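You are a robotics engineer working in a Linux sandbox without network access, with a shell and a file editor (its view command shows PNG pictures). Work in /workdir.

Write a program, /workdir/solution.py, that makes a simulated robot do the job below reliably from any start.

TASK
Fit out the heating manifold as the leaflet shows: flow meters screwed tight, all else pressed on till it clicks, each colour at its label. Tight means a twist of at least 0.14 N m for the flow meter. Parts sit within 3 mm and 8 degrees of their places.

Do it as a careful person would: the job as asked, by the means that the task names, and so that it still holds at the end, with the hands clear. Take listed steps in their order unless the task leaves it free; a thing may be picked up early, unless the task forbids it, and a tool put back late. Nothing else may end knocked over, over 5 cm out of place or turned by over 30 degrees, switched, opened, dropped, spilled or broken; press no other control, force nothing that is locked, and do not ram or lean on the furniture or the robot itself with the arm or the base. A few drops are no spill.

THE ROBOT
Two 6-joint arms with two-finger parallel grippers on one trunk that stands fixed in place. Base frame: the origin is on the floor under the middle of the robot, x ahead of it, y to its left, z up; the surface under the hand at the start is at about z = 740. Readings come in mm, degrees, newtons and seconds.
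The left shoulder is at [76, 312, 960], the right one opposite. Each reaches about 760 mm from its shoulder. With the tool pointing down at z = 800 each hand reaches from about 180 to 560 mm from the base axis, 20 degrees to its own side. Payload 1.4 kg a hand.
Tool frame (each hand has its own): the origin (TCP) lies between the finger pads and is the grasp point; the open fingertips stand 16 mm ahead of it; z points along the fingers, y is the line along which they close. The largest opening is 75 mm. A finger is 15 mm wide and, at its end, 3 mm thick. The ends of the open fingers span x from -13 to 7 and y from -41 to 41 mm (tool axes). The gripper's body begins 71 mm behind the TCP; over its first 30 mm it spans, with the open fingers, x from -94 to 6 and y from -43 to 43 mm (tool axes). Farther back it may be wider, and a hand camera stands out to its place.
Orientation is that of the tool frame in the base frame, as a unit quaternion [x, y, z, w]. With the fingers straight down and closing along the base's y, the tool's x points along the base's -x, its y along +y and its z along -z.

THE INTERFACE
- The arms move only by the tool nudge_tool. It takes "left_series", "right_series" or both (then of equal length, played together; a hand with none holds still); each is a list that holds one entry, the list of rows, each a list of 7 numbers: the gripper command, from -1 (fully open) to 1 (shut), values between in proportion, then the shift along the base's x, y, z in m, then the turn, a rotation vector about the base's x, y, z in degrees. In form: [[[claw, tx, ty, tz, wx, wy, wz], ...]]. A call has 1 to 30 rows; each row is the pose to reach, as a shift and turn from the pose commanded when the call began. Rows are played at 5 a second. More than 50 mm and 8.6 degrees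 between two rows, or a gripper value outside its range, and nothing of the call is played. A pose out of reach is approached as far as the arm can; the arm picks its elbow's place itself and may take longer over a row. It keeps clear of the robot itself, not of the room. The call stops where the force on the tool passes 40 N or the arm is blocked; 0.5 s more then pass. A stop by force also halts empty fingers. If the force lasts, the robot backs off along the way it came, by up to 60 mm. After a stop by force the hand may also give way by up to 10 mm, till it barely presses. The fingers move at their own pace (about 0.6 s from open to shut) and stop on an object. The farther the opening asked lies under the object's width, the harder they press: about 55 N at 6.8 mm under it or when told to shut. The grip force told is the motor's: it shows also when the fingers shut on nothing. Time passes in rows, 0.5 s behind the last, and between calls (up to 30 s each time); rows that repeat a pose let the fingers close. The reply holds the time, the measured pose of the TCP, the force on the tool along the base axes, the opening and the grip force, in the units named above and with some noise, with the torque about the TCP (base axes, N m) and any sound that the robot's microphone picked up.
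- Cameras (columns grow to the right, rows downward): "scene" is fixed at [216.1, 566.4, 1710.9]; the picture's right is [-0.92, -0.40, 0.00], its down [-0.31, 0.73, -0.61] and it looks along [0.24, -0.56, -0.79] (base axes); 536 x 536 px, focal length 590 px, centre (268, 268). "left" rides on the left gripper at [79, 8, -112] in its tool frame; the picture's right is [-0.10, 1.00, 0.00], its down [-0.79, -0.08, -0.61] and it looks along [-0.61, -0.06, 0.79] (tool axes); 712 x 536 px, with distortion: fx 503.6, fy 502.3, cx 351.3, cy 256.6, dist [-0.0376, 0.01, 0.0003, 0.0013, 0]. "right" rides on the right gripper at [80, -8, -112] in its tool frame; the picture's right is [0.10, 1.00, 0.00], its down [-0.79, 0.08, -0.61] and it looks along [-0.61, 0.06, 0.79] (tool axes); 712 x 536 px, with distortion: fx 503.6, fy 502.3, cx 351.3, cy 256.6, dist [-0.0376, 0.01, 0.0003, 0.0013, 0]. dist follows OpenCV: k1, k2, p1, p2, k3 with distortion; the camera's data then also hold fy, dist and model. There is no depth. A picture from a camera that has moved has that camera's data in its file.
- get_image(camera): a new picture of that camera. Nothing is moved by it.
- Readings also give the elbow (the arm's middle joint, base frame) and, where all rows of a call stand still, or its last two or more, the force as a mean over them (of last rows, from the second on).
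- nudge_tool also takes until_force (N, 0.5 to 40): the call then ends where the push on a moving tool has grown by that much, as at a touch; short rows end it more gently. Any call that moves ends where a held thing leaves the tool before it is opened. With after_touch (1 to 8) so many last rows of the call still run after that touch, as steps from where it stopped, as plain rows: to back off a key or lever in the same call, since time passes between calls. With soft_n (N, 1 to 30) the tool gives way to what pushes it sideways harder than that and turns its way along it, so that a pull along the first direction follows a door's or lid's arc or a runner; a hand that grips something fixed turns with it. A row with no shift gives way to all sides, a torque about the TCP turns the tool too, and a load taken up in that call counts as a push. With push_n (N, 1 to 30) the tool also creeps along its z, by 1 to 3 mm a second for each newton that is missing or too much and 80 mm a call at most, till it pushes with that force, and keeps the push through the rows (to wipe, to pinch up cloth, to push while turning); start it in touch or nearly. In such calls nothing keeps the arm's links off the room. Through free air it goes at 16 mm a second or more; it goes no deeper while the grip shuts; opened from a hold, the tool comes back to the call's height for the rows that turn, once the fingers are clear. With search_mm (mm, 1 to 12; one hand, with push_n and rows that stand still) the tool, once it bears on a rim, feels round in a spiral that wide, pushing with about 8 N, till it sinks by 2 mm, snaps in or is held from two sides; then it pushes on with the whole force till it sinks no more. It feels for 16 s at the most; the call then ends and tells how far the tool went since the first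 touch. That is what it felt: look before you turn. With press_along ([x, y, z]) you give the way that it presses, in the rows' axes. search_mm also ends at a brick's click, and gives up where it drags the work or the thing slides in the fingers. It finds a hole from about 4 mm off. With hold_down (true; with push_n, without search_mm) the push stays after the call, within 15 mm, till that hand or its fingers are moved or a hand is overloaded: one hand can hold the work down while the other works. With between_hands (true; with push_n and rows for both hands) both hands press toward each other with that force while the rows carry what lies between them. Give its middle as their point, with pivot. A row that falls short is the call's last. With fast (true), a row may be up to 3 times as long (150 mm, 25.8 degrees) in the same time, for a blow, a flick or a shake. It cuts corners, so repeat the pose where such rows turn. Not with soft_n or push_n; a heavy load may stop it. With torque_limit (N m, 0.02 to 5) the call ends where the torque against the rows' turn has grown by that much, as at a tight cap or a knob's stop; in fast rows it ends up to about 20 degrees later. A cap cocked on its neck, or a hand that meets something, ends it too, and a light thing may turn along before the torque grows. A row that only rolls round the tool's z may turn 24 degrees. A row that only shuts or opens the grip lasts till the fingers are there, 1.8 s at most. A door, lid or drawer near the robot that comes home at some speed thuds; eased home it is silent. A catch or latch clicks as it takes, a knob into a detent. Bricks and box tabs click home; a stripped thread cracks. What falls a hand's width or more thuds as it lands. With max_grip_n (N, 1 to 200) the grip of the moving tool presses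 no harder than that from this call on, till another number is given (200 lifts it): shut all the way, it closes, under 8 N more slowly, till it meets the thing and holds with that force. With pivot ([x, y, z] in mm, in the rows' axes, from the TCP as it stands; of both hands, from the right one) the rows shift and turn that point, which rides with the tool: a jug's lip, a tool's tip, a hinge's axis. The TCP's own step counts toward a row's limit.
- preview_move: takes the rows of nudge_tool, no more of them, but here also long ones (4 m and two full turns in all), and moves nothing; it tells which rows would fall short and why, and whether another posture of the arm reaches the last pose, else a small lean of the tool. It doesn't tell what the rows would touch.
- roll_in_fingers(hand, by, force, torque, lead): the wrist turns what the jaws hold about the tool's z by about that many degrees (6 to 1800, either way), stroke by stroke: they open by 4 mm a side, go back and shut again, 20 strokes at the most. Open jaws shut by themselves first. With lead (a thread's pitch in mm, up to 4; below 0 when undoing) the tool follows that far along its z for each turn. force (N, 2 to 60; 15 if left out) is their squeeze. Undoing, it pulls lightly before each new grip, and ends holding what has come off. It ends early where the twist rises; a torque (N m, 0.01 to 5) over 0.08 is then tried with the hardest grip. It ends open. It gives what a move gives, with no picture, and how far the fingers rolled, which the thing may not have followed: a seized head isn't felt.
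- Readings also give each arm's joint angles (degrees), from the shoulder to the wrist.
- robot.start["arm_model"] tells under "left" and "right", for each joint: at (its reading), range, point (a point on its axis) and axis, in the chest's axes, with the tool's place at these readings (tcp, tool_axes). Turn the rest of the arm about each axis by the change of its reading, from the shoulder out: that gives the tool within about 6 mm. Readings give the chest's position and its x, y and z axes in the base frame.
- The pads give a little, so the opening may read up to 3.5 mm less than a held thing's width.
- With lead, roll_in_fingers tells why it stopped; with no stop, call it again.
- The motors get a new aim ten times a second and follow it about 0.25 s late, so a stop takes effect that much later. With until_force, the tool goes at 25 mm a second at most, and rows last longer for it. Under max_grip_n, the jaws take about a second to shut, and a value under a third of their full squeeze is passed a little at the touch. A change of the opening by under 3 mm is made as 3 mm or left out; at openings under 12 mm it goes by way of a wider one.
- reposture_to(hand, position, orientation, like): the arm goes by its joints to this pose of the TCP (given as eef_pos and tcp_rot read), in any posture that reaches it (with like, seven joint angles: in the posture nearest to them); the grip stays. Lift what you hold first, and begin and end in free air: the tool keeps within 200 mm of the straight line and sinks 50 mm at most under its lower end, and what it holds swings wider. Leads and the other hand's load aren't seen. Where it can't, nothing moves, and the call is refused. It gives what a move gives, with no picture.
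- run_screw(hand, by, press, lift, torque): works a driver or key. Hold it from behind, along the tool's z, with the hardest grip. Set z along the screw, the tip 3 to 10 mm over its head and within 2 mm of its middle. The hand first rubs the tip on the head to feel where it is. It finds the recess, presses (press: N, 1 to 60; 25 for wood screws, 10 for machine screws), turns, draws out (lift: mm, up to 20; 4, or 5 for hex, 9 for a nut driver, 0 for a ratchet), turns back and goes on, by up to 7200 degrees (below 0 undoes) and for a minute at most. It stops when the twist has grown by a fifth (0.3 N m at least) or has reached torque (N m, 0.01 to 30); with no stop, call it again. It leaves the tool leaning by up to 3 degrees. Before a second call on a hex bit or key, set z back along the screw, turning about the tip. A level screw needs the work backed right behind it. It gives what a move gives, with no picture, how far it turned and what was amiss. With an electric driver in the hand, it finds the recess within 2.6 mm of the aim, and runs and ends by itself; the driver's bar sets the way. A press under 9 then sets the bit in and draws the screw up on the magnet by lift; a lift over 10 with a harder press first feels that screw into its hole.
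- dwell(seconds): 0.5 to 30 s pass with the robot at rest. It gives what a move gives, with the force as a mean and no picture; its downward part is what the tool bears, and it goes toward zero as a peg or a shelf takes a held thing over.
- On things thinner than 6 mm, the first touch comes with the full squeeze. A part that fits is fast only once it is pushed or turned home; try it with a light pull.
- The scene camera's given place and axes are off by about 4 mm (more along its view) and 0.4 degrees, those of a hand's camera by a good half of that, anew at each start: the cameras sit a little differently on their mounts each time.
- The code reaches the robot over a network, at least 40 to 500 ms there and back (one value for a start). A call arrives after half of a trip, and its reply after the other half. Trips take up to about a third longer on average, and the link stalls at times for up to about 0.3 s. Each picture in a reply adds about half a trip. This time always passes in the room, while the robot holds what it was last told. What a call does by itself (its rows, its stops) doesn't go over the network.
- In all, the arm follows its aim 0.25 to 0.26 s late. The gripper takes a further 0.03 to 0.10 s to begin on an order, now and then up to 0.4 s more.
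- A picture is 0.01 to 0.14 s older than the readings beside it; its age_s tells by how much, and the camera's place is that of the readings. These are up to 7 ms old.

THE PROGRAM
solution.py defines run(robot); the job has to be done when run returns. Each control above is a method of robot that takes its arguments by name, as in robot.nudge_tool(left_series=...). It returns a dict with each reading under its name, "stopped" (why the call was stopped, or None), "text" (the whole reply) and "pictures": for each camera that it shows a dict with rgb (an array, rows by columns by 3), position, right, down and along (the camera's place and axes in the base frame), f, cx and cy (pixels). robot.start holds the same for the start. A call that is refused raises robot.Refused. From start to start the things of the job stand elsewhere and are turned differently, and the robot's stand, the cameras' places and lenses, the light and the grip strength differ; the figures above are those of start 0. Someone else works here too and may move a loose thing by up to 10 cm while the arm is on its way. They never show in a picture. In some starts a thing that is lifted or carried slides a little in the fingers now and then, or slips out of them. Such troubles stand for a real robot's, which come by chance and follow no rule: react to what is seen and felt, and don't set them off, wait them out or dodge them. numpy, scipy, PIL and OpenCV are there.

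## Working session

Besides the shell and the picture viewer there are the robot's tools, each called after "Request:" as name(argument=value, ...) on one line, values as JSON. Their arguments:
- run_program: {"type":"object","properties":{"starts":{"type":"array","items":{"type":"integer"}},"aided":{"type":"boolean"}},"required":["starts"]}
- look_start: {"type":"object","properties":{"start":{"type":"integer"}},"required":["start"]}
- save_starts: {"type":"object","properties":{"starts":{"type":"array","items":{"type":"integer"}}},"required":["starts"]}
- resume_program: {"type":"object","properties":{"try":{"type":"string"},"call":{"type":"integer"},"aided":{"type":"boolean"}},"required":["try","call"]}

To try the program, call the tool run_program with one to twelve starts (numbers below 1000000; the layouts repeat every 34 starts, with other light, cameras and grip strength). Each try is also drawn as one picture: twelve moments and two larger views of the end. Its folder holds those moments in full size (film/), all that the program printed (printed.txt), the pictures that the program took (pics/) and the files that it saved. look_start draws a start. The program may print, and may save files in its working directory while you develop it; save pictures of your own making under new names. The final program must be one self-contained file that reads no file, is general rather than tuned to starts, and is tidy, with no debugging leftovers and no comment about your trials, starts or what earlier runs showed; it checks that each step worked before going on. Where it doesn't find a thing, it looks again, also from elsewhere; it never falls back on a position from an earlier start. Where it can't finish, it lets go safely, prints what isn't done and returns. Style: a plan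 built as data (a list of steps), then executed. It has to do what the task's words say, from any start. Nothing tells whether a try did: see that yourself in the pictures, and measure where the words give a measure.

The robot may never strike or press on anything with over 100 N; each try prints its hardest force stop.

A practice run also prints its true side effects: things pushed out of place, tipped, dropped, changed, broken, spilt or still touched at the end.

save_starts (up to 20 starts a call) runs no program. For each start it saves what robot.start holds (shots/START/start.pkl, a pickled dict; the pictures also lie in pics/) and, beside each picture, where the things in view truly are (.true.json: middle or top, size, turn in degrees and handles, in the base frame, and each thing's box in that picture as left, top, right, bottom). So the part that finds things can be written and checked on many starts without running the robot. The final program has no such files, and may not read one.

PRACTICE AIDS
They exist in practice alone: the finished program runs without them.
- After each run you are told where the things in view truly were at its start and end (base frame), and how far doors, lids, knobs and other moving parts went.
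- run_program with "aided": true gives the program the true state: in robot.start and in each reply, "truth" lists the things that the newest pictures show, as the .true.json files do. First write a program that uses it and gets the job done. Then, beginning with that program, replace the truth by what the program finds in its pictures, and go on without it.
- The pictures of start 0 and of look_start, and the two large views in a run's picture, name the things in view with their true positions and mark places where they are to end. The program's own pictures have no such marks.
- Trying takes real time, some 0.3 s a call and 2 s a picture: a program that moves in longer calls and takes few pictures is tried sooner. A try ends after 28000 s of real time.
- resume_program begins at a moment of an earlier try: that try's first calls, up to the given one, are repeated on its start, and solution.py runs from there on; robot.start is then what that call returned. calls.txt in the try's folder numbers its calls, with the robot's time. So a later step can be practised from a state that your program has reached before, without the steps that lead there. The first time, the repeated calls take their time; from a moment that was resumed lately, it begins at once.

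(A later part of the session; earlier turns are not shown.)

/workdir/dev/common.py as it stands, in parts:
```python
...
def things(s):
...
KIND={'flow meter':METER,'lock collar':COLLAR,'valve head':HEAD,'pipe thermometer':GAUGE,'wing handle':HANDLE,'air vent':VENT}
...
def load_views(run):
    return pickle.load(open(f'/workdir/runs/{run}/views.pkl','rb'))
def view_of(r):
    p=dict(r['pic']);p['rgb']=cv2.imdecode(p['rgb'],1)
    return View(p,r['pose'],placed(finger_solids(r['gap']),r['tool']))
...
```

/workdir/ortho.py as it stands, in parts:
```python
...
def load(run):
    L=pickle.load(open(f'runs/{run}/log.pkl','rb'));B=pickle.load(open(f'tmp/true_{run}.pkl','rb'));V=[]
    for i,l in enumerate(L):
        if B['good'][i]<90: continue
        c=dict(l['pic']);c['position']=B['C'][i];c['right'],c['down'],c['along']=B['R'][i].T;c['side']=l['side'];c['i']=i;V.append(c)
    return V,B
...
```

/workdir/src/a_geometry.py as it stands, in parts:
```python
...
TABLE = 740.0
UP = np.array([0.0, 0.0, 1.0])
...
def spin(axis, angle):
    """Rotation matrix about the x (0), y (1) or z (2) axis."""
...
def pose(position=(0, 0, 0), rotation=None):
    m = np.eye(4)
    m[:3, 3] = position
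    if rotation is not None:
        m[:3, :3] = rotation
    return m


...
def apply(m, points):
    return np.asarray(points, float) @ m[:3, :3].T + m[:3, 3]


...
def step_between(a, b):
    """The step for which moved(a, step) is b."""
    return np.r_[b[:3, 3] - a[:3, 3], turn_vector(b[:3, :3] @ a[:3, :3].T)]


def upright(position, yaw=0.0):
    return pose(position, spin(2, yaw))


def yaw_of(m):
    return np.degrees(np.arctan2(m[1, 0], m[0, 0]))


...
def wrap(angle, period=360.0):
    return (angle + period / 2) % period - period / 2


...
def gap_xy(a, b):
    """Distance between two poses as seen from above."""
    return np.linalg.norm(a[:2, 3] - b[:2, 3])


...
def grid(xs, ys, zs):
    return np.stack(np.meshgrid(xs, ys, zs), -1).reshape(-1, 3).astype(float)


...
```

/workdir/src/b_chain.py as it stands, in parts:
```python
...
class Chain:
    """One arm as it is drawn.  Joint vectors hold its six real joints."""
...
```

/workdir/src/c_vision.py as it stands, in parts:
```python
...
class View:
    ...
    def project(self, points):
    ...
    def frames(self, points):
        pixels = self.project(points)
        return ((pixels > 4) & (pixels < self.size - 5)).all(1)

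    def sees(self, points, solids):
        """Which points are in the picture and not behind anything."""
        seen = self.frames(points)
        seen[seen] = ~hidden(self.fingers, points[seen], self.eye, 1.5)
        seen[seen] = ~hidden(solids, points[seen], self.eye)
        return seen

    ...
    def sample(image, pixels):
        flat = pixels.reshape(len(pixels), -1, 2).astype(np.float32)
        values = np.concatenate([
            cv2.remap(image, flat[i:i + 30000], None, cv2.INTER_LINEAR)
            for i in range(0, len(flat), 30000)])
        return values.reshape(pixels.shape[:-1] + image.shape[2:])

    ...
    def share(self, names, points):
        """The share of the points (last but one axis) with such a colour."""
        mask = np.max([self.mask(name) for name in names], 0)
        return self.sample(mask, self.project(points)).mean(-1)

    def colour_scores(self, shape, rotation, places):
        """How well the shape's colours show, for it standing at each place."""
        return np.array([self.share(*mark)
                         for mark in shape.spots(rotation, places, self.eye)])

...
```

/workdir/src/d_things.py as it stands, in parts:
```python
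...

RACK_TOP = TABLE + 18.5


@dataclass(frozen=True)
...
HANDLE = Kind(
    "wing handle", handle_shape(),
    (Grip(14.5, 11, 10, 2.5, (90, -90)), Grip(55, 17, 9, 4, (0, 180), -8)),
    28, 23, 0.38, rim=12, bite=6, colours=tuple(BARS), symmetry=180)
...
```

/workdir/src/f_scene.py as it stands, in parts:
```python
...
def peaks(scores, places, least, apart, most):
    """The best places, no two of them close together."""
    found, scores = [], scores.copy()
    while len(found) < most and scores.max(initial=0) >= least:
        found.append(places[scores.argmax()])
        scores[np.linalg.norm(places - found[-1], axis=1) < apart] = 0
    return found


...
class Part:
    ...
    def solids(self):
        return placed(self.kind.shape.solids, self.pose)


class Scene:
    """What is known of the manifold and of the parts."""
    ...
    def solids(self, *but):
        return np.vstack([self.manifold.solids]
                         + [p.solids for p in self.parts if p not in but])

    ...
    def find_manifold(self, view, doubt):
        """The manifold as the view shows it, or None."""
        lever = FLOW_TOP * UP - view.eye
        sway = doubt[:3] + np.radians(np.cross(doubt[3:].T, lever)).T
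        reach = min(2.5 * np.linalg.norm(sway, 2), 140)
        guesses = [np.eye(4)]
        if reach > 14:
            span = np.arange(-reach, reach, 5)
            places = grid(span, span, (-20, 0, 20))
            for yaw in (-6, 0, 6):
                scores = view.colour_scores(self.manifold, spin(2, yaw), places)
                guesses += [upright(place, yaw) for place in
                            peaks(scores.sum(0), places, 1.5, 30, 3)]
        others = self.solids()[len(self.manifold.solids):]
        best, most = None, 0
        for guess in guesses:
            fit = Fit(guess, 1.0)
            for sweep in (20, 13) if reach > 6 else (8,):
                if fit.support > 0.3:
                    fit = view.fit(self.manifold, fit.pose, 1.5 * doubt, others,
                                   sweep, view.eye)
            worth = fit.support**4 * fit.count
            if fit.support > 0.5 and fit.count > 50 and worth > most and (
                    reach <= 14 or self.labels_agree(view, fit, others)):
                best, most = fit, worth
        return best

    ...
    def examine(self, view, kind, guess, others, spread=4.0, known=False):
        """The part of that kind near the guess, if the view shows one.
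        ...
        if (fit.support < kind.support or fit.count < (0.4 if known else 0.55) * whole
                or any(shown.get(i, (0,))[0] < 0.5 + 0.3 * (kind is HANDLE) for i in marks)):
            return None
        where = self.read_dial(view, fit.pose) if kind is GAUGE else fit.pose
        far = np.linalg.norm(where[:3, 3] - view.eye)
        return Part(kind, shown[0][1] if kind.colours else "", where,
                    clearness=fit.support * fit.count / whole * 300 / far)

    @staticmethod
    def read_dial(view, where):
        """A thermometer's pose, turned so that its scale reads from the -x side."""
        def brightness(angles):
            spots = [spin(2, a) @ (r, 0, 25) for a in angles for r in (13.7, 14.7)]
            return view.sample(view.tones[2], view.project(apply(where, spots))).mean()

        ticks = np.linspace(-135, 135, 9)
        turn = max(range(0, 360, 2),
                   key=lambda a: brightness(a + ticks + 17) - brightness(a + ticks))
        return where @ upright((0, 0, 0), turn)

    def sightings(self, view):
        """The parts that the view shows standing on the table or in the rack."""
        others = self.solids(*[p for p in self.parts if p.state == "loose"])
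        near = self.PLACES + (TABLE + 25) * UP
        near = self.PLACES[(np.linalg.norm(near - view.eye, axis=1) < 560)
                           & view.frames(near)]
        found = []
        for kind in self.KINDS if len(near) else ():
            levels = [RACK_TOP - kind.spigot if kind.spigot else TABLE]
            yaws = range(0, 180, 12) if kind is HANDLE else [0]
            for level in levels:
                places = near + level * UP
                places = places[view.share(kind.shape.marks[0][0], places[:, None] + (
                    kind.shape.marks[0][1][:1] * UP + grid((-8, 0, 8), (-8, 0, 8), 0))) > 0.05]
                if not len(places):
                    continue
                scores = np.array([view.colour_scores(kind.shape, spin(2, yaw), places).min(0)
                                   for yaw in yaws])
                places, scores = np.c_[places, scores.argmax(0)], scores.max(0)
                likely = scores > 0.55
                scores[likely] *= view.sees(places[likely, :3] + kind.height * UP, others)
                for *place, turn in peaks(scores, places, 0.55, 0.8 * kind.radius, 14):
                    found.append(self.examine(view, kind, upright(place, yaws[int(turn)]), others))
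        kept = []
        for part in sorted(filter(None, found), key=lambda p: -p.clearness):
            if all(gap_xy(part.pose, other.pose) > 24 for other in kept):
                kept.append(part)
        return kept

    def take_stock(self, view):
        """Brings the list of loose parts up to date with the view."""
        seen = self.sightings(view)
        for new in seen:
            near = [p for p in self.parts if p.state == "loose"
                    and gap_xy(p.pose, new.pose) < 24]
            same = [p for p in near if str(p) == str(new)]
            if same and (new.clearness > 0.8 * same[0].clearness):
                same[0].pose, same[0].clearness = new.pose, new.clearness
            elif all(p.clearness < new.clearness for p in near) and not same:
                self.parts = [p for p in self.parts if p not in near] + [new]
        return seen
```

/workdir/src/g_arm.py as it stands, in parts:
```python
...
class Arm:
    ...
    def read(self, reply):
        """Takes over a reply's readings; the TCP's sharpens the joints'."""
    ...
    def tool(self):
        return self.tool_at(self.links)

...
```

```bash
cd /workdir && python - <<'E'
import re
p='src/f_scene.py';s=open(p).read()
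a=s.index('    @staticmethod\n    def read_dial');b=s.index('    def take_stock')
new='''    @staticmethod
    def read_dial(view, where):
        """A thermometer's pose, turned so that its scale reads from the -x side."""
        def brightness(angles, radii):
            spots = [spin(2, a) @ (r, 0, 25) for a in angles for r in radii]
            return view.sample(view.tones[2], view.project(apply(where, spots))).mean()

        def contrast(turn):
            ticks, needle = turn + np.linspace(-120, 120, 9), np.array([turn + 60])
            return (brightness(ticks + 15, (14, 15)) - brightness(ticks, (14, 15))
                    + brightness(needle + (-25, 25), (6, 8, 10)) - brightness(needle, (6, 8, 10)))

        return where @ upright((0, 0, 0), max(range(0, 360, 2), key=contrast))

    def candidates(self, view, kind, places, others):
        """The poses among the places at which the kind's colours show best."""
        names, points = kind.shape.marks[0]
        patch = grid((-8, 0, 8), (-8, 0, 8), points[0, 2])
        places = places[view.share(names, places[:, None] + patch) > 0.05]
        if not len(places):
            return []
        yaws = np.arange(0, 180, 12) if kind is HANDLE else np.zeros(1)
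        scores = np.array([view.colour_scores(kind.shape, spin(2, yaw), places).min(0)
                           for yaw in yaws])
        yaws, scores = yaws[scores.argmax(0)], scores.max(0)
        likely = scores > 0.55
        scores[likely] *= view.sees(places[likely] + kind.height * UP, others)
        return [upright(places[i], yaws[i])
                for i in peaks(scores, places, 0.55, 0.8 * kind.radius, 14)]

    def sightings(self, view):
        """The parts that the view shows standing on the table or in the rack."""
        others = self.solids(*[p for p in self.parts if p.state == "loose"])
        near = self.PLACES + (TABLE + 25) * UP
        near = self.PLACES[(np.linalg.norm(near - view.eye, axis=1) < 560)
                           & view.frames(near)]
        found = []
        for kind in self.KINDS if len(near) else ():
            level = np.full(len(near), TABLE)
            if kind.spigot:
                level[near[:, 1] > RACK_SIDE] = RACK_TOP - kind.spigot
            found += [self.examine(view, kind, guess, others) for guess in
                      self.candidates(view, kind, near + level[:, None] * UP, others)]
        kept = []
        for part in sorted(filter(None, found), key=lambda p: -p.clearness):
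            if all(gap_xy(part.pose, other.pose) > 24 for other in kept):
                kept.append(part)
        return kept

'''
s=s[:a]+new+s[b:]
s=s.replace('''    """The best places, no two of them close together."""
    found, scores = [], scores.copy()
    while len(found) < most and scores.max(initial=0) >= least:
        found.append(places[scores.argmax()])
        scores[np.linalg.norm(places - found[-1], axis=1) < apart] = 0''','''    """The indices of the best places, no two of them close together."""
    found, scores = [], scores.copy()
    while len(found) < most and scores.max(initial=0) >= least:
        found.append(scores.argmax())
        scores[np.linalg.norm(places - places[found[-1]], axis=1) < apart] = 0''')
s=s.replace('''                guesses += [upright(place, yaw) for place in
                            peaks(scores.sum(0), places, 1.5, 30, 3)]''','''                guesses += [upright(places[i], yaw) for i in
                            peaks(scores.sum(0), places, 1.5, 30, 3)]''')
open(p,'w').write(s)
p='src/d_things.py';s=open(p).read()
s=s.replace("RACK_TOP = TABLE + 18.5\n","RACK_TOP = TABLE + 18.5\nRACK_SIDE = 230.0           # the rack is looked for beyond this y\n")
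open(p,'w').write(s)
E
cat > dev/t3.py <<'E'
from common import *
import time
def truth_world(s):
    M0=pose((534.6,-77.3-90*(s%34==31),0));out=[]
    for t in things(s%34): out.append((KIND[t['name']],np.array(t['centre'])-M0[:3,3],t['yaw']+90))
    return out
if __name__=='__main__':
  for run in sys.argv[1:]:
    s=int(run.split('start')[1]);V=load_views(run);sc=Scene();T=truth_world(s);t0=time.time();n=0
    for i,r in enumerate(V):
        if 'manifold' in r or r['fits'] or r['held']: continue
        v=view_of(r);seen=sc.take_stock(v);n+=1
    print(run,n,'views',round(time.time()-t0,1),'s',len(sc.parts),'parts')
    for p in sc.parts:
        c=[t for t in T if t[0] is p.kind];t=min(c,key=lambda t:np.linalg.norm(t[1][:2]-p.pose[:2,3]))
        print('  ',str(p).ljust(20),p.pose[:3,3],'err',p.pose[:2,3]-t[1][:2],'yaw',round(wrap(yaw_of(p.pose)-t[2],p.kind.symmetry or 1)),round(p.clearness,2))
E
cd dev && python t3.py 010_start0 013_start2 013_start3
```

```text
010_start0 8 views 4.7 s 18 parts
   red thermometer      [-123.48  395.99  746.99] err [-0.88 -0.31] yaw 0 0.72
   blue thermometer     [-62.45 406.34 746.76] err [-0.85  0.04] yaw 0 0.67
   flow meter           [-114.27  336.92  746.98] err [-1.67  0.62] yaw 0 0.63
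   flow meter           [-53.35 347.64 747.18] err [-1.75  0.34] yaw 0 0.73
   flow meter           [  7.24 357.88 747.18] err [-2.16  0.58] yaw 0 0.69
   air vent             [ -1.19 416.98 746.34] err [ 0.00 -0.40] yaw 0 0.54
   flow meter           [ 68.52 367.45 747.15] err [-2.88 -0.85] yaw 0 0.69
   air vent             [ 60.08 426.63 746.12] err [-0.73 -1.74] yaw 0 0.65
   lock collar          [-135.20 -102.29  740.30] err [-0.60  0.41] yaw 0 0.69
   lock collar          [-112.26 -253.61  740.24] err [-1.66  0.09] yaw 0 0.72
   lock collar          [   2.17 -227.96  739.82] err [-1.23  0.74] yaw 0 0.72
   yellow valve head    [-201.55 -270.93  741.70] err [-0.95  0.77] yaw 0 0.4
   red wing handle      [ -71.80 -353.13  740.15] err [-1.20 -0.43] yaw 0 0.59
   orange valve head    [ -21.51 -303.99  742.00] err [-1.91  0.71] yaw 0 0.69
   blue wing handle     [ -21.83 -404.23  739.89] err [-0.23 -0.53] yaw 0 0.45
   green valve head     [  47.12 -307.66  740.59] err [-1.28  0.04] yaw 0 0.5
   lock collar          [ 148.08 -152.68  738.18] err [-0.32  0.02] yaw 0 0.68
   purple valve head    [ 215.72 -272.11  740.44] err [-1.68 -1.41] yaw 0 0.54
013_start2 9 views 4.8 s 18 parts
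   red thermometer      [-163.06  390.42  748.24] err [1.54 2.12] yaw 0 0.73
   blue thermometer     [-100.97  397.53  747.67] err [1.63 2.23] yaw 0 0.67
   flow meter           [-156.61  330.59  747.52] err [0.99 1.29] yaw 0 0.66
   flow meter           [-95.48 337.76 747.56] err [0.12 1.46] yaw 0 0.67
   flow meter           [-34.14 345.16 747.07] err [0.46 1.86] yaw 0 0.73
   air vent             [ 21.64 411.89 746.80] err [0.62 0.93] yaw 0 0.54
   flow meter           [ 27.08 352.18 747.45] err [-0.32  1.88] yaw 0 0.65
   air vent             [-40.32 404.78 747.38] err [0.65 0.82] yaw 0 0.45
   lock collar          [-219.16 -119.19  740.17] err [ 0.44 -0.49] yaw 0 0.7
   yellow valve head    [-162.05 -182.78  742.01] err [-0.45 -0.08] yaw 0 0.61
   orange valve head    [-120.97 -292.51  741.98] err [-0.37  0.19] yaw 0 0.68
   lock collar          [  24.52 -210.19  738.39] err [1.12 0.51] yaw 0 0.67
   red wing handle      [ -47.79 -319.58  740.46] err [-0.19  0.12] yaw 1 0.56
   green valve head     [  37.20 -297.08  740.68] err [-0.20 -0.38] yaw 0 0.53
   blue wing handle     [  67.28 -390.36  740.13] err [-0.12  0.34] yaw 1 0.49
   lock collar          [ -41.72 -238.82  740.11] err [-0.12 -0.12] yaw 0 0.76
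   purple valve head    [ 199.89 -315.58  740.91] err [-0.51  0.12] yaw 0 0.52
   lock collar          [ 123.54 -270.92  739.77] err [0.14 0.78] yaw 0 0.75
013_start3 9 views 4.9 s 18 parts
   red thermometer      [-209.34  358.01  747.03] err [-0.74 -0.29] yaw -1 0.77
   blue thermometer     [-149.87  375.68  746.86] err [-0.27 -0.62] yaw -1 0.73
   flow meter           [-193.23  300.64  747.47] err [-1.63 -0.66] yaw 0 0.65
   flow meter           [-133.38  318.96  747.43] err [-0.78  0.66] yaw 0 0.7
   flow meter           [-74.42 336.51 747.61] err [-1.82  0.21] yaw 0 0.67
   air vent             [-30.37 411.35 746.43] err [ 1.06 -1.28] yaw 0 0.44
   air vent             [-89.57 393.85 746.31] err [ 0.87 -0.78] yaw 0 0.52
   flow meter           [-14.55 353.76 747.53] err [-0.95 -0.54] yaw 0 0.67
   lock collar          [-190.30 -146.75  740.41] err [ 0.30 -1.05] yaw 0 0.69
   yellow valve head    [-118.15 -321.39  742.39] err [-0.55 -0.69] yaw 0 0.69
   lock collar          [  12.73 -221.49  738.79] err [ 0.33 -0.79] yaw 0 0.7
   red wing handle      [ -32.75 -402.64  739.45] err [ 0.85 -1.94] yaw 0 0.54
   lock collar          [ -85.63 -229.16  740.01] err [-0.03 -1.46] yaw 0 0.7
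   green valve head     [  27.95 -320.93  740.48] err [ 0.55 -1.23] yaw 0 0.52
   orange valve head    [ -47.32 -290.84  742.07] err [-0.72 -1.14] yaw 0 0.69
   blue wing handle     [  80.06 -389.08  739.53] err [ 0.66 -1.38] yaw 0 0.44
   purple valve head    [ 167.00 -281.57  740.85] err [-1.40 -0.87] yaw 0 0.54
   lock collar          [ 180.31 -186.96  739.00] err [-0.09 -0.26] yaw 0 0.83
```

```bash
cd /workdir && cat runs/*/dev.txt | grep '>>' | sed 's/^\[[0-9]*\] *>> //; s/stops so far: [0-9]* *\/* *//; s/[0-9.]\+/N/g' | sort | uniq -c | sort -rn | cut -c1-420; grep -h "push\|ramp" runs/014_start[0-3]/dev.txt | grep -v '>>' | cut -c1-200 | head -60
```

```text
     52 
      6 stopped in row N (right hand): the arm was blocked; the commanded pose is now the measured one
      5 heard: snap
      1 stopped in row N (left hand): the arm was blocked; the commanded pose is now the measured one
      1 left hand out of reach, approached as far as the arm can: row N (row N: the arm can't take that pose from this posture; short by N mm and N degrees) / heard: pop
      1 left hand out of reach, approached as far as the arm can: row N (row N: the arm can't take that pose from this posture; short by N mm and N degrees)
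      1 heard: thud, thud
[48] ramp [ -2.2  -0.9 -15.7  -0.2   0.6] F [1.8 0.7 3.9] T [-4  6 -2] gap 40.6 grip 54.9 off 0 0.0 t 85.3 stopped in row 21 (right hand): the arm was blocked; the commanded pose is now the measured o
[49] push 5 [ 0.7 -0.3 -4.5  0.1 -0.4] F [-0.9 -0.7  5.9] T [-2  2  3] gap 41.0 grip 53.7 off 41 6.8 t 93.3 None
[50] push 7 [ 0.7 -0.6 -4.2 -0.0 -0.4] F [-1.3 -0.7  6.8] T [ 6 -2 -2] gap 41.0 grip 53.6 off 58 9.8 t 94.6 None
[51] push 9 [-0.1  0.6 -4.1 -0.1 -0.3] F [-2.2 -1.4  7.1] T [ 3 -9  3] gap 41.0 grip 53.8 off 76 12.6 t 95.8 None
[52] push 11 [ 0.1  0.1 -7.7 -0.1 -0.0] F [-1.7  0.1  2.8] T [-2 -2 -2] gap 41.0 grip 54.4 off 0 0.0 t 97.5 stopped in row 2 (right hand): the arm was blocked; the commanded pose is now the measured o
[39] push 5 [-0.1 -0.5 -3.6 -0.1 -0.2] F [-0.6  0.3  6.2] T [-2 -2  1] gap 38.4 grip 53.8 off 18 2.4 t 82.0 None
[40] push 7 [-0.3 -0.7 -3.4 -0.1 -0.2] F [-0.3 -0.2  5.5] T [-2 -1 -1] gap 38.4 grip 54.0 off 26 3.4 t 83.4 None
[41] push 9 [ 0.4  0.2 -5.4 -0.1 -0.0] F [-2.6  1.4  7.4] T [0 1 0] gap 38.4 grip 54.0 off 32 4.3 t 84.8 None
[42] push 11 [ 0.0  0.1 -5.3 -0.1 -0.0] F [ 0.4 -0.1  8.2] T [ 1 -2  0] gap 38.4 grip 53.9 off 39 5.4 t 86.1 None
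[43] push 13 [ 0.1  0.5 -5.4 -0.1 -0.0] F [-0.8  0.7 11.6] T [ 1 -5  1] gap 38.4 grip 54.2 off 47 6.4 t 87.5 None
[44] push 15 [-0.5  0.1 -6.1 -0.0  0.1] F [-1.4  0.5 13.2] T [-3 -4  0] gap 38.4 grip 54.1 off 54 7.4 t 88.9 None
[45] push 17 [ 0.5  1.8 -6.0 -0.0 -0.0] F [ 0.5  0.4 14.4] T [-1 -5  1] gap 38.4 grip 53.8 off 61 8.5 t 90.3 None
[46] push 19 [-0.1  0.9 -6.6  0.1 -0.0] F [-0.7  0.1 16.8] T [-1 -4 -3] gap 38.4 grip 53.5 off 68 9.5 t 91.7 None
[47] push 21 [ -0.6   0.5 -11.2   0.2   0.3] F [-2.3  0.2 17.1] T [  3 -13  -1] gap 38.4 grip 54.2 off 72 10.3 t 93.1 None
[48] push 23 [ -0.9   0.1 -11.1   0.2   0.3] F [-0.9  0.6 20.4] T [ -1 -11  -6] gap 38.4 grip 54.3 off 79 11.3 t 94.5 None
[49] push 25 [ -0.7   0.7 -11.1   0.2   0.3] F [-2.3  0.0 21.4] T [ -4 -12   0] gap 38.4 grip 55.1 off 87 12.3 t 96.1 None
[50] push 27 [ -1.2   0.3 -10.8   0.3   0.3] F [-1.2  0.0 24.7] T [ -6 -12   0] gap 38.4 grip 54.6 off 94 13.4 t 97.5 None
[51] push 29 [ -1.9   2.9 -12.2   0.5   0.6] F [-2.2  1.1 26.0] T [ -3 -21  -3] gap 38.4 grip 53.4 off 100 14.1 t 98.9 None
[52] push 31 [ -3.5   3.2 -15.9   0.8   1.1] F [ 0.0 -0.3 28.4] T [  1 -13   0] gap 38.4 grip 54.3 off 104 14.6 t 100.4 None
[53] push 33 [ -0.2   1.0 -13.0   0.2   0.5] F [ 2.0 -1.7  5.2] T [ 5 -7 -2] gap 38.4 grip 54.0 off 0 0.0 t 102.2 stopped in row 2 (left hand): the arm was blocked; the commanded pose is now the measu
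[50] push_n [  2.8   2.6 -18.1   1.7  -2.3] F [-7.1 -4.3 17.4] T [-5 37  3] gap 40.8 grip 58.0 off 2 2.3 t 87.2 None time: 87.2
[51] push_n [  1.7   1.1 -14.5   1.8  -2.2] F [-14.1  -8.8  26.5] T [-12  14  -3] gap 40.8 grip 57.4 off 0 0.0 t 92.1 stopped in row 22 (right hand): the arm was blocked; the commanded pose is now the
[52] push_n [  3.7   2.8 -19.5   2.9  -4.1] F [-8.5 -5.8 18.1] T [-6 37  4] gap 40.8 grip 57.4 off 5 2.0 t 97.8 None time: 97.8
```

```bash
cd /workdir && cat runs/013_start2/dev.txt | sed -n '30,200p' | grep -v "stops so far: [0-9]*$" | cut -c1-200 | head -70; cat runs/013_start3/dev.txt | sed -n '30,200p' | grep -v "stops so far: [0-9]*$" | cut -c1-200 | head -50
```

```text
[48] purple valve head [ 200.1 -315.5  740.6] 0.0
[48] air vent [ 226.4 -100.3  749.2] 0.0
[48] lock collar [ 123.4 -271.0  739.9] 0.0
[48] mount red thermometer Grip(width=40, height=20, pad=10, lowest=13, turns=()) 10 2.66 -27.74 -2.5
[51] view 23 pick red thermometer [ 0.0  0.4 -0.1  0.0  0.0  0.0] 1.17
[53] view 24 pick red thermometer [0.6 0.4 0.1 0.0 0.0 0.0] 1.34
[56] at [-0.2 -0.6 -0.1  0.0 -0.1 -0.2] F [0.0 1.0 0.6] T [3 1 2] gap 54.0 grip 0.1
[58] shut [-0.3  0.1 -0.3  0.1 -0.1 -0.1] F [ 0.0  0.3 -0.0] T [-4 -2  4] gap 38.4 grip 55.7
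[59] lifted F [-0.3  0.1 -1.4] T [-2 -2  1] gap 38.4 grip 56.0
[60] view 25 held [ 0.2 -0.6 -0.5 -0.2 -0.0  0.0] 0.88 97 tilt 0.3 {'centre': [369.0, 312.0, 799.0], 'yaw': -83.0, 'tilt': 0, 'foot_top_z': [786.0, 811.0]}
[62] view 26 left manifold [-1.7  0.9 -0.4 -0.1  0.1  0.1]
[62] view 26 held [ 0.8 -0.2 -1.0 -0.1 -0.0  0.0] 0.87 96 tilt 0.65 {'centre': [485.0, 65.0, 855.0], 'yaw': -114.0, 'tilt': 1, 'foot_top_z': [842.0, 867.0]}
[62] mouth [ 0.8 -0.3  0.1]
[64] view 27 left manifold [-0.3 -0.3  0.3 -0.1  0.0 -0.0]
[64] view 27 held [-0.0 -0.1 -0.4 -0.0  0.0  0.0] 0.86 99 tilt 0.25 {'centre': [485.0, 65.0, 839.0], 'yaw': -114.0, 'tilt': 0, 'foot_top_z': [826.0, 851.0]}
[64] mouth [ 0.3  0.4 -0.1]
[66] hover [ 0.4  0.0  4.2 -0.3 -0.2] F [ 3.3 -2.6  0.0] T [ 2  1 -4] gap 38.4 grip 56.6
[67] view 28 held [ 0.1  0.2  0.1 -0.0  0.0 -0.0] 0.86 101 tilt 0.39 {'centre': [485.0, 65.0, 832.0], 'yaw': -114.0, 'tilt': 1, 'foot_top_z': [820.0, 845.0]}
[68] down 4.93 [-0.5  0.2 -1.6 -0.1 -0.1] F [-0.2 -0.3  1.9] T [1 3 1] gap 38.4 grip 56.0
[69] down 9.87 [-0.9  0.2 -2.4 -0.0 -0.1] F [ 0.7 -0.6  4.2] T [ 5  5 -1] gap 38.4 grip 56.0
[70] down 14.8 [-1.0  0.2 -3.9 -0.0 -0.1] F [ 0.3 -0.5  7.0] T [ 4  6 -1] gap 38.4 grip 56.1
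[71] view 29 held [-0.8 -0.3  0.1  0.0  1.4  0.0] 0.85 100 tilt 1.45 {'centre': [485.0, 65.0, 824.0], 'yaw': -114.0, 'tilt': 2, 'foot_top_z': [811.0, 837.0]}
[72] push 5 [ 1.0 -0.5 -3.7 -0.4 -0.7] F [-3.9  2.0  2.7] T [-1 -6  1] gap 38.4 grip 56.0 None
[73] push 10 [ 0.4  0.0 -5.0 -0.2 -0.4] F [-1.7  0.8  7.4] T [ 2 -4  1] gap 38.4 grip 55.8 None
[74] push 15 [ 0.4  0.1 -5.9 -0.1 -0.2] F [-2.5  1.4 13.2] T [-1 -6  1] gap 38.4 grip 56.0 None
[75]    >> heard: snap
[75] push 20 [  0.2   0.3 -10.7   0.1   0.0] F [-1.8  1.1 18.2] T [  5 -11  -2] gap 38.4 grip 56.0 None
[76] push 25 [ -1.8   0.7 -11.1   0.2   0.2] F [-0.4  0.0 24.5] T [  3 -10   0] gap 38.4 grip 55.7 None
[77] push 30 [ -4.0   1.6 -16.3   0.7   0.8] F [-1.3  0.9 29.3] T [ -4 -14   0] gap 38.4 grip 55.5 None
[78] push 35 [ 0.9 -1.7 -6.5 -0.8 -1.5] F [ 3.3 -2.5 10.0] T [12 -2 -2] gap 38.4 grip 55.5 None
[79] view 30 held [ 0.6  0.3 -0.2  0.1 -1.2  0.0] 0.85 101 tilt 0.48 {'centre': [485.0, 65.0, 817.0], 'yaw': -114.0, 'tilt': 0, 'foot_top_z': [804.0, 829.0]}
[80]    >> left hand out of reach, approached as far as the arm can: row 5 (row 5: the arm can't take that pose from this posture; short by 13.0 mm and 1.0 degrees) / heard: pop
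[80] eased [ 38.6 -22.2  81.0  -5.7  -9.8] F [-0.1 -0.4  1.4] T [-2  0  2] gap 38.4 grip 56.2
[81] view 31 held [-1.8 -0.8  0.1  0.5  0.5 -0.0] 0.16 96 tilt 11.92 {'centre': [537.0, 36.0, 924.0], 'yaw': -114.0, 'tilt': 16, 'foot_top_z': [906.0, 942.0]}
[82]    >> left hand out of reach, approached as far as the arm can: row 1 (row 1: the arm can't take that pose from this posture; short by 21.0 mm and 2.0 degrees)
[83]    >> heard: thud, thud
[83] open [ 45.3 -25.7 100.8  -6.5 -11.8] F [-0.8  0.2  0.0] T [-2  0  0] gap 49.3 grip 0.1
[83] Traceback (most recent call last):
  File "solution.py", line 1307, in run
    try: f(Spy(robot))
         ~^^^^^^^^^^^^
  File "solution.py", line 1425, in main
    mount(w,w.scene.loose(GAUGE,'red')[0],pose((FLOW_X,GAUGE_Y,FLOW_TOP-11.8)),11.8,[w.left])
    ~~~~~^^^^^^^^^^^^^^^^^^^^^^^^^^^^^^^^^^^^^^^^^^^^^^^^^^^^^^^^^^^^^^^^^^^^^^^^^^^^^^^^^^^^
  File "solution.py", line 1399, in mount
    release(w,arm,seat,c.hold.grip.width);part.state='fast'
    ~~~~~~~^^^^^^^^^^^^^^^^^^^^^^^^^^^^^^
  File "solution.py", line 1379, in release
    arm.slide(backed(arm.tool,25),6);arm.slide(backed(arm.tool,35),10);v=arm.look();w.register(arm,v)
    ~~~~~~~~~^^^^^^^^^^^^^^^^^^^^^^^
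  File "solution.py", line 1037, in slide
    self.follow(self.straight(self.tool, tool, pitch))
                ~~~~~~~~~~~~~^^^^^^^^^^^^^^^^^^^^^^^^
  File "solution.py", line 1033, in straight
    raise Trouble(f"the {self.side} arm cannot reach that far")
<run_path>.Trouble: the left arm cannot reach that far

[83] real time 162.63 cpu 11.92
[48] lock collar [ 180.0 -187.2  739.4] 0.0
[48] Traceback (most recent call last):
  File "solution.py", line 1307, in run
    try: f(Spy(robot))
         ~^^^^^^^^^^^^
  File "solution.py", line 1428, in main
    part=w.scene.loose(HANDLE,'red')[0];stage(w,part,upright((-185,70,TABLE),10),[w.right]);mount(w,part,pose((FLOW_X,STEM_Y,FLOW_TOP-10.5)),12,[w.left])
         ~~~~~~~~~~~~~~~~~~~~~~~~~~~^^^
IndexError: list index out of range

[48] real time 85.92 cpu 10.66
```

```bash
cd /workdir/dev && cat > t4.py <<'E'
from common import *
for run in ['012_start0','013_start0','013_start1','013_start2','014_start0','014_start1','014_start2']:
    f=f'/workdir/runs/{run}/plays.pkl'
    if not os.path.exists(f): continue
    P=pickle.load(open(f,'rb'));print(run)
    for i,r in enumerate(P):
        if r['who']!='push': continue
        c=Chain(r['side']);a=r['aims'][-1]
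        if r['stop'] and len(r['aims'])>10: a=r['aims'][20]
        q=r['q0'] if r['stop'] else r['q']
        s=step_between(c.tool(q),c.tool(a))
        if np.linalg.norm(s[:3])>70 or r['stop']: print('  ',r['call'],'lag',a-q,'off',s[:3].round(),round(np.linalg.norm(s[:3])),round(np.linalg.norm(s[3:]),1),'n',len(r['aims']),'moved',np.linalg.norm(c.tool(r['q'])[:3,3]-c.tool(r['q0'])[:3,3]).round(1),(r['stop'] or '')[:18])
E
python t4.py
```

```text
012_start0
013_start0
   201 lag [ 0.06  5.43  2.61  3.29 -0.11 -0.01] off [-35.00 -23.00 -57.00] 71 11.3 n 4 moved 1.6 
   202 lag [ 0.01  7.19  3.57  4.46 -0.08 -0.02] off [-48.00 -33.00 -74.00] 94 15.2 n 4 moved 2.2 
   203 lag [ 0.02  9.07  4.38  5.29 -0.05 -0.03] off [-61.00 -42.00 -89.00] 116 18.7 n 4 moved 3.6 
   204 lag [ 0.05 11.05  5.67  6.12 -0.02 -0.03] off [ -76.00  -53.00 -106.00] 141 22.8 n 4 moved 7.2 stopped in row 4 (
013_start1
   54 lag [ 0.02  5.90  2.89  5.74 -0.18  0.31] off [-47.00 -12.00 -67.00] 83 14.5 n 4 moved 2.5 
   55 lag [-0.01  7.93  3.78  7.81 -0.26  0.30] off [-66.00 -17.00 -85.00] 109 19.5 n 4 moved 2.6 
   56 lag [ 0.04  9.73  4.32 10.08 -0.16  0.30] off [-84.00 -22.00 -98.00] 131 24.1 n 4 moved 6.9 
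   57 lag [ 0.07 11.68  6.94 10.90 -0.15  0.30] off [-107.00  -28.00 -119.00] 162 29.5 n 4 moved 8.0 stopped in row 4 (
   94 lag [-0.22  4.12  1.65  6.13 -0.99  0.49] off [-34.00 -19.00 -60.00] 72 11.9 n 4 moved 2.1 
   95 lag [-0.17  6.36  3.05 10.13 -1.00  0.49] off [-60.00 -33.00 -92.00] 115 19.6 n 4 moved 2.6 stopped in row 4 (
013_start2
   75 lag [-0.14  8.68  4.14 -1.57  0.00  0.03] off [-34.00  18.00 -83.00] 91 11.3 n 4 moved 2.5 
   76 lag [-0.18  9.86  5.01 -1.94 -0.06  0.02] off [-41.00  22.00 -94.00] 105 12.9 n 4 moved 5.9 
   77 lag [-0.16 14.81  2.95  0.16  0.16  0.01] off [ -56.00   30.00 -122.00] 137 17.9 n 4 moved 8.3 
   79 lag [ -0.12  -3.39  24.99 -10.90   0.44  -0.03] off [-32.00  19.00 -81.00] 89 10.7 n 6 moved 95.4 
014_start0
   47 lag [ 0.17 13.51  7.88 21.68  0.12 -0.11] off [-150.00  -82.00 -165.00] 238 43.1 n 27 moved 4.4 stopped in row 21 
014_start1
   50 lag [-0.01  4.02  2.07  6.51 -0.06  0.20] off [-37.00 -21.00 -62.00] 76 12.6 n 2 moved 1.0 
   51 lag [ 0.01  4.93  2.64  8.13 -0.05  0.19] off [-47.00 -27.00 -76.00] 93 15.7 n 2 moved 1.9 stopped in row 2 (
014_start2
   46 lag [-0.09  6.63  3.14  0.49  0.02 -0.13] off [-31.00  17.00 -62.00] 72 10.3 n 2 moved 4.6 
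   47 lag [-0.12  7.38  3.40  0.54  0.00 -0.12] off [-35.00  19.00 -69.00] 79 11.3 n 2 moved 0.4 
   48 lag [-0.08  8.02  3.88  0.45  0.03 -0.03] off [-39.00  21.00 -75.00] 87 12.3 n 2 moved 0.4 
   49 lag [-0.15  8.82  4.08  0.50 -0.08 -0.13] off [-42.00  23.00 -81.00] 94 13.4 n 2 moved 0.5 
   50 lag [-0.01  9.45  4.25  0.38  0.02 -0.03] off [-45.00  23.00 -86.00] 100 14.1 n 2 moved 2.5 
   51 lag [-0.05  9.70  4.64  0.28 -0.06 -0.03] off [-48.00  25.00 -88.00] 104 14.6 n 2 moved 3.9 
   52 lag [-0.05 10.41  5.02  0.29 -0.06 -0.03] off [-53.00  27.00 -94.00] 111 15.7 n 2 moved 8.6 stopped in row 2 (
```

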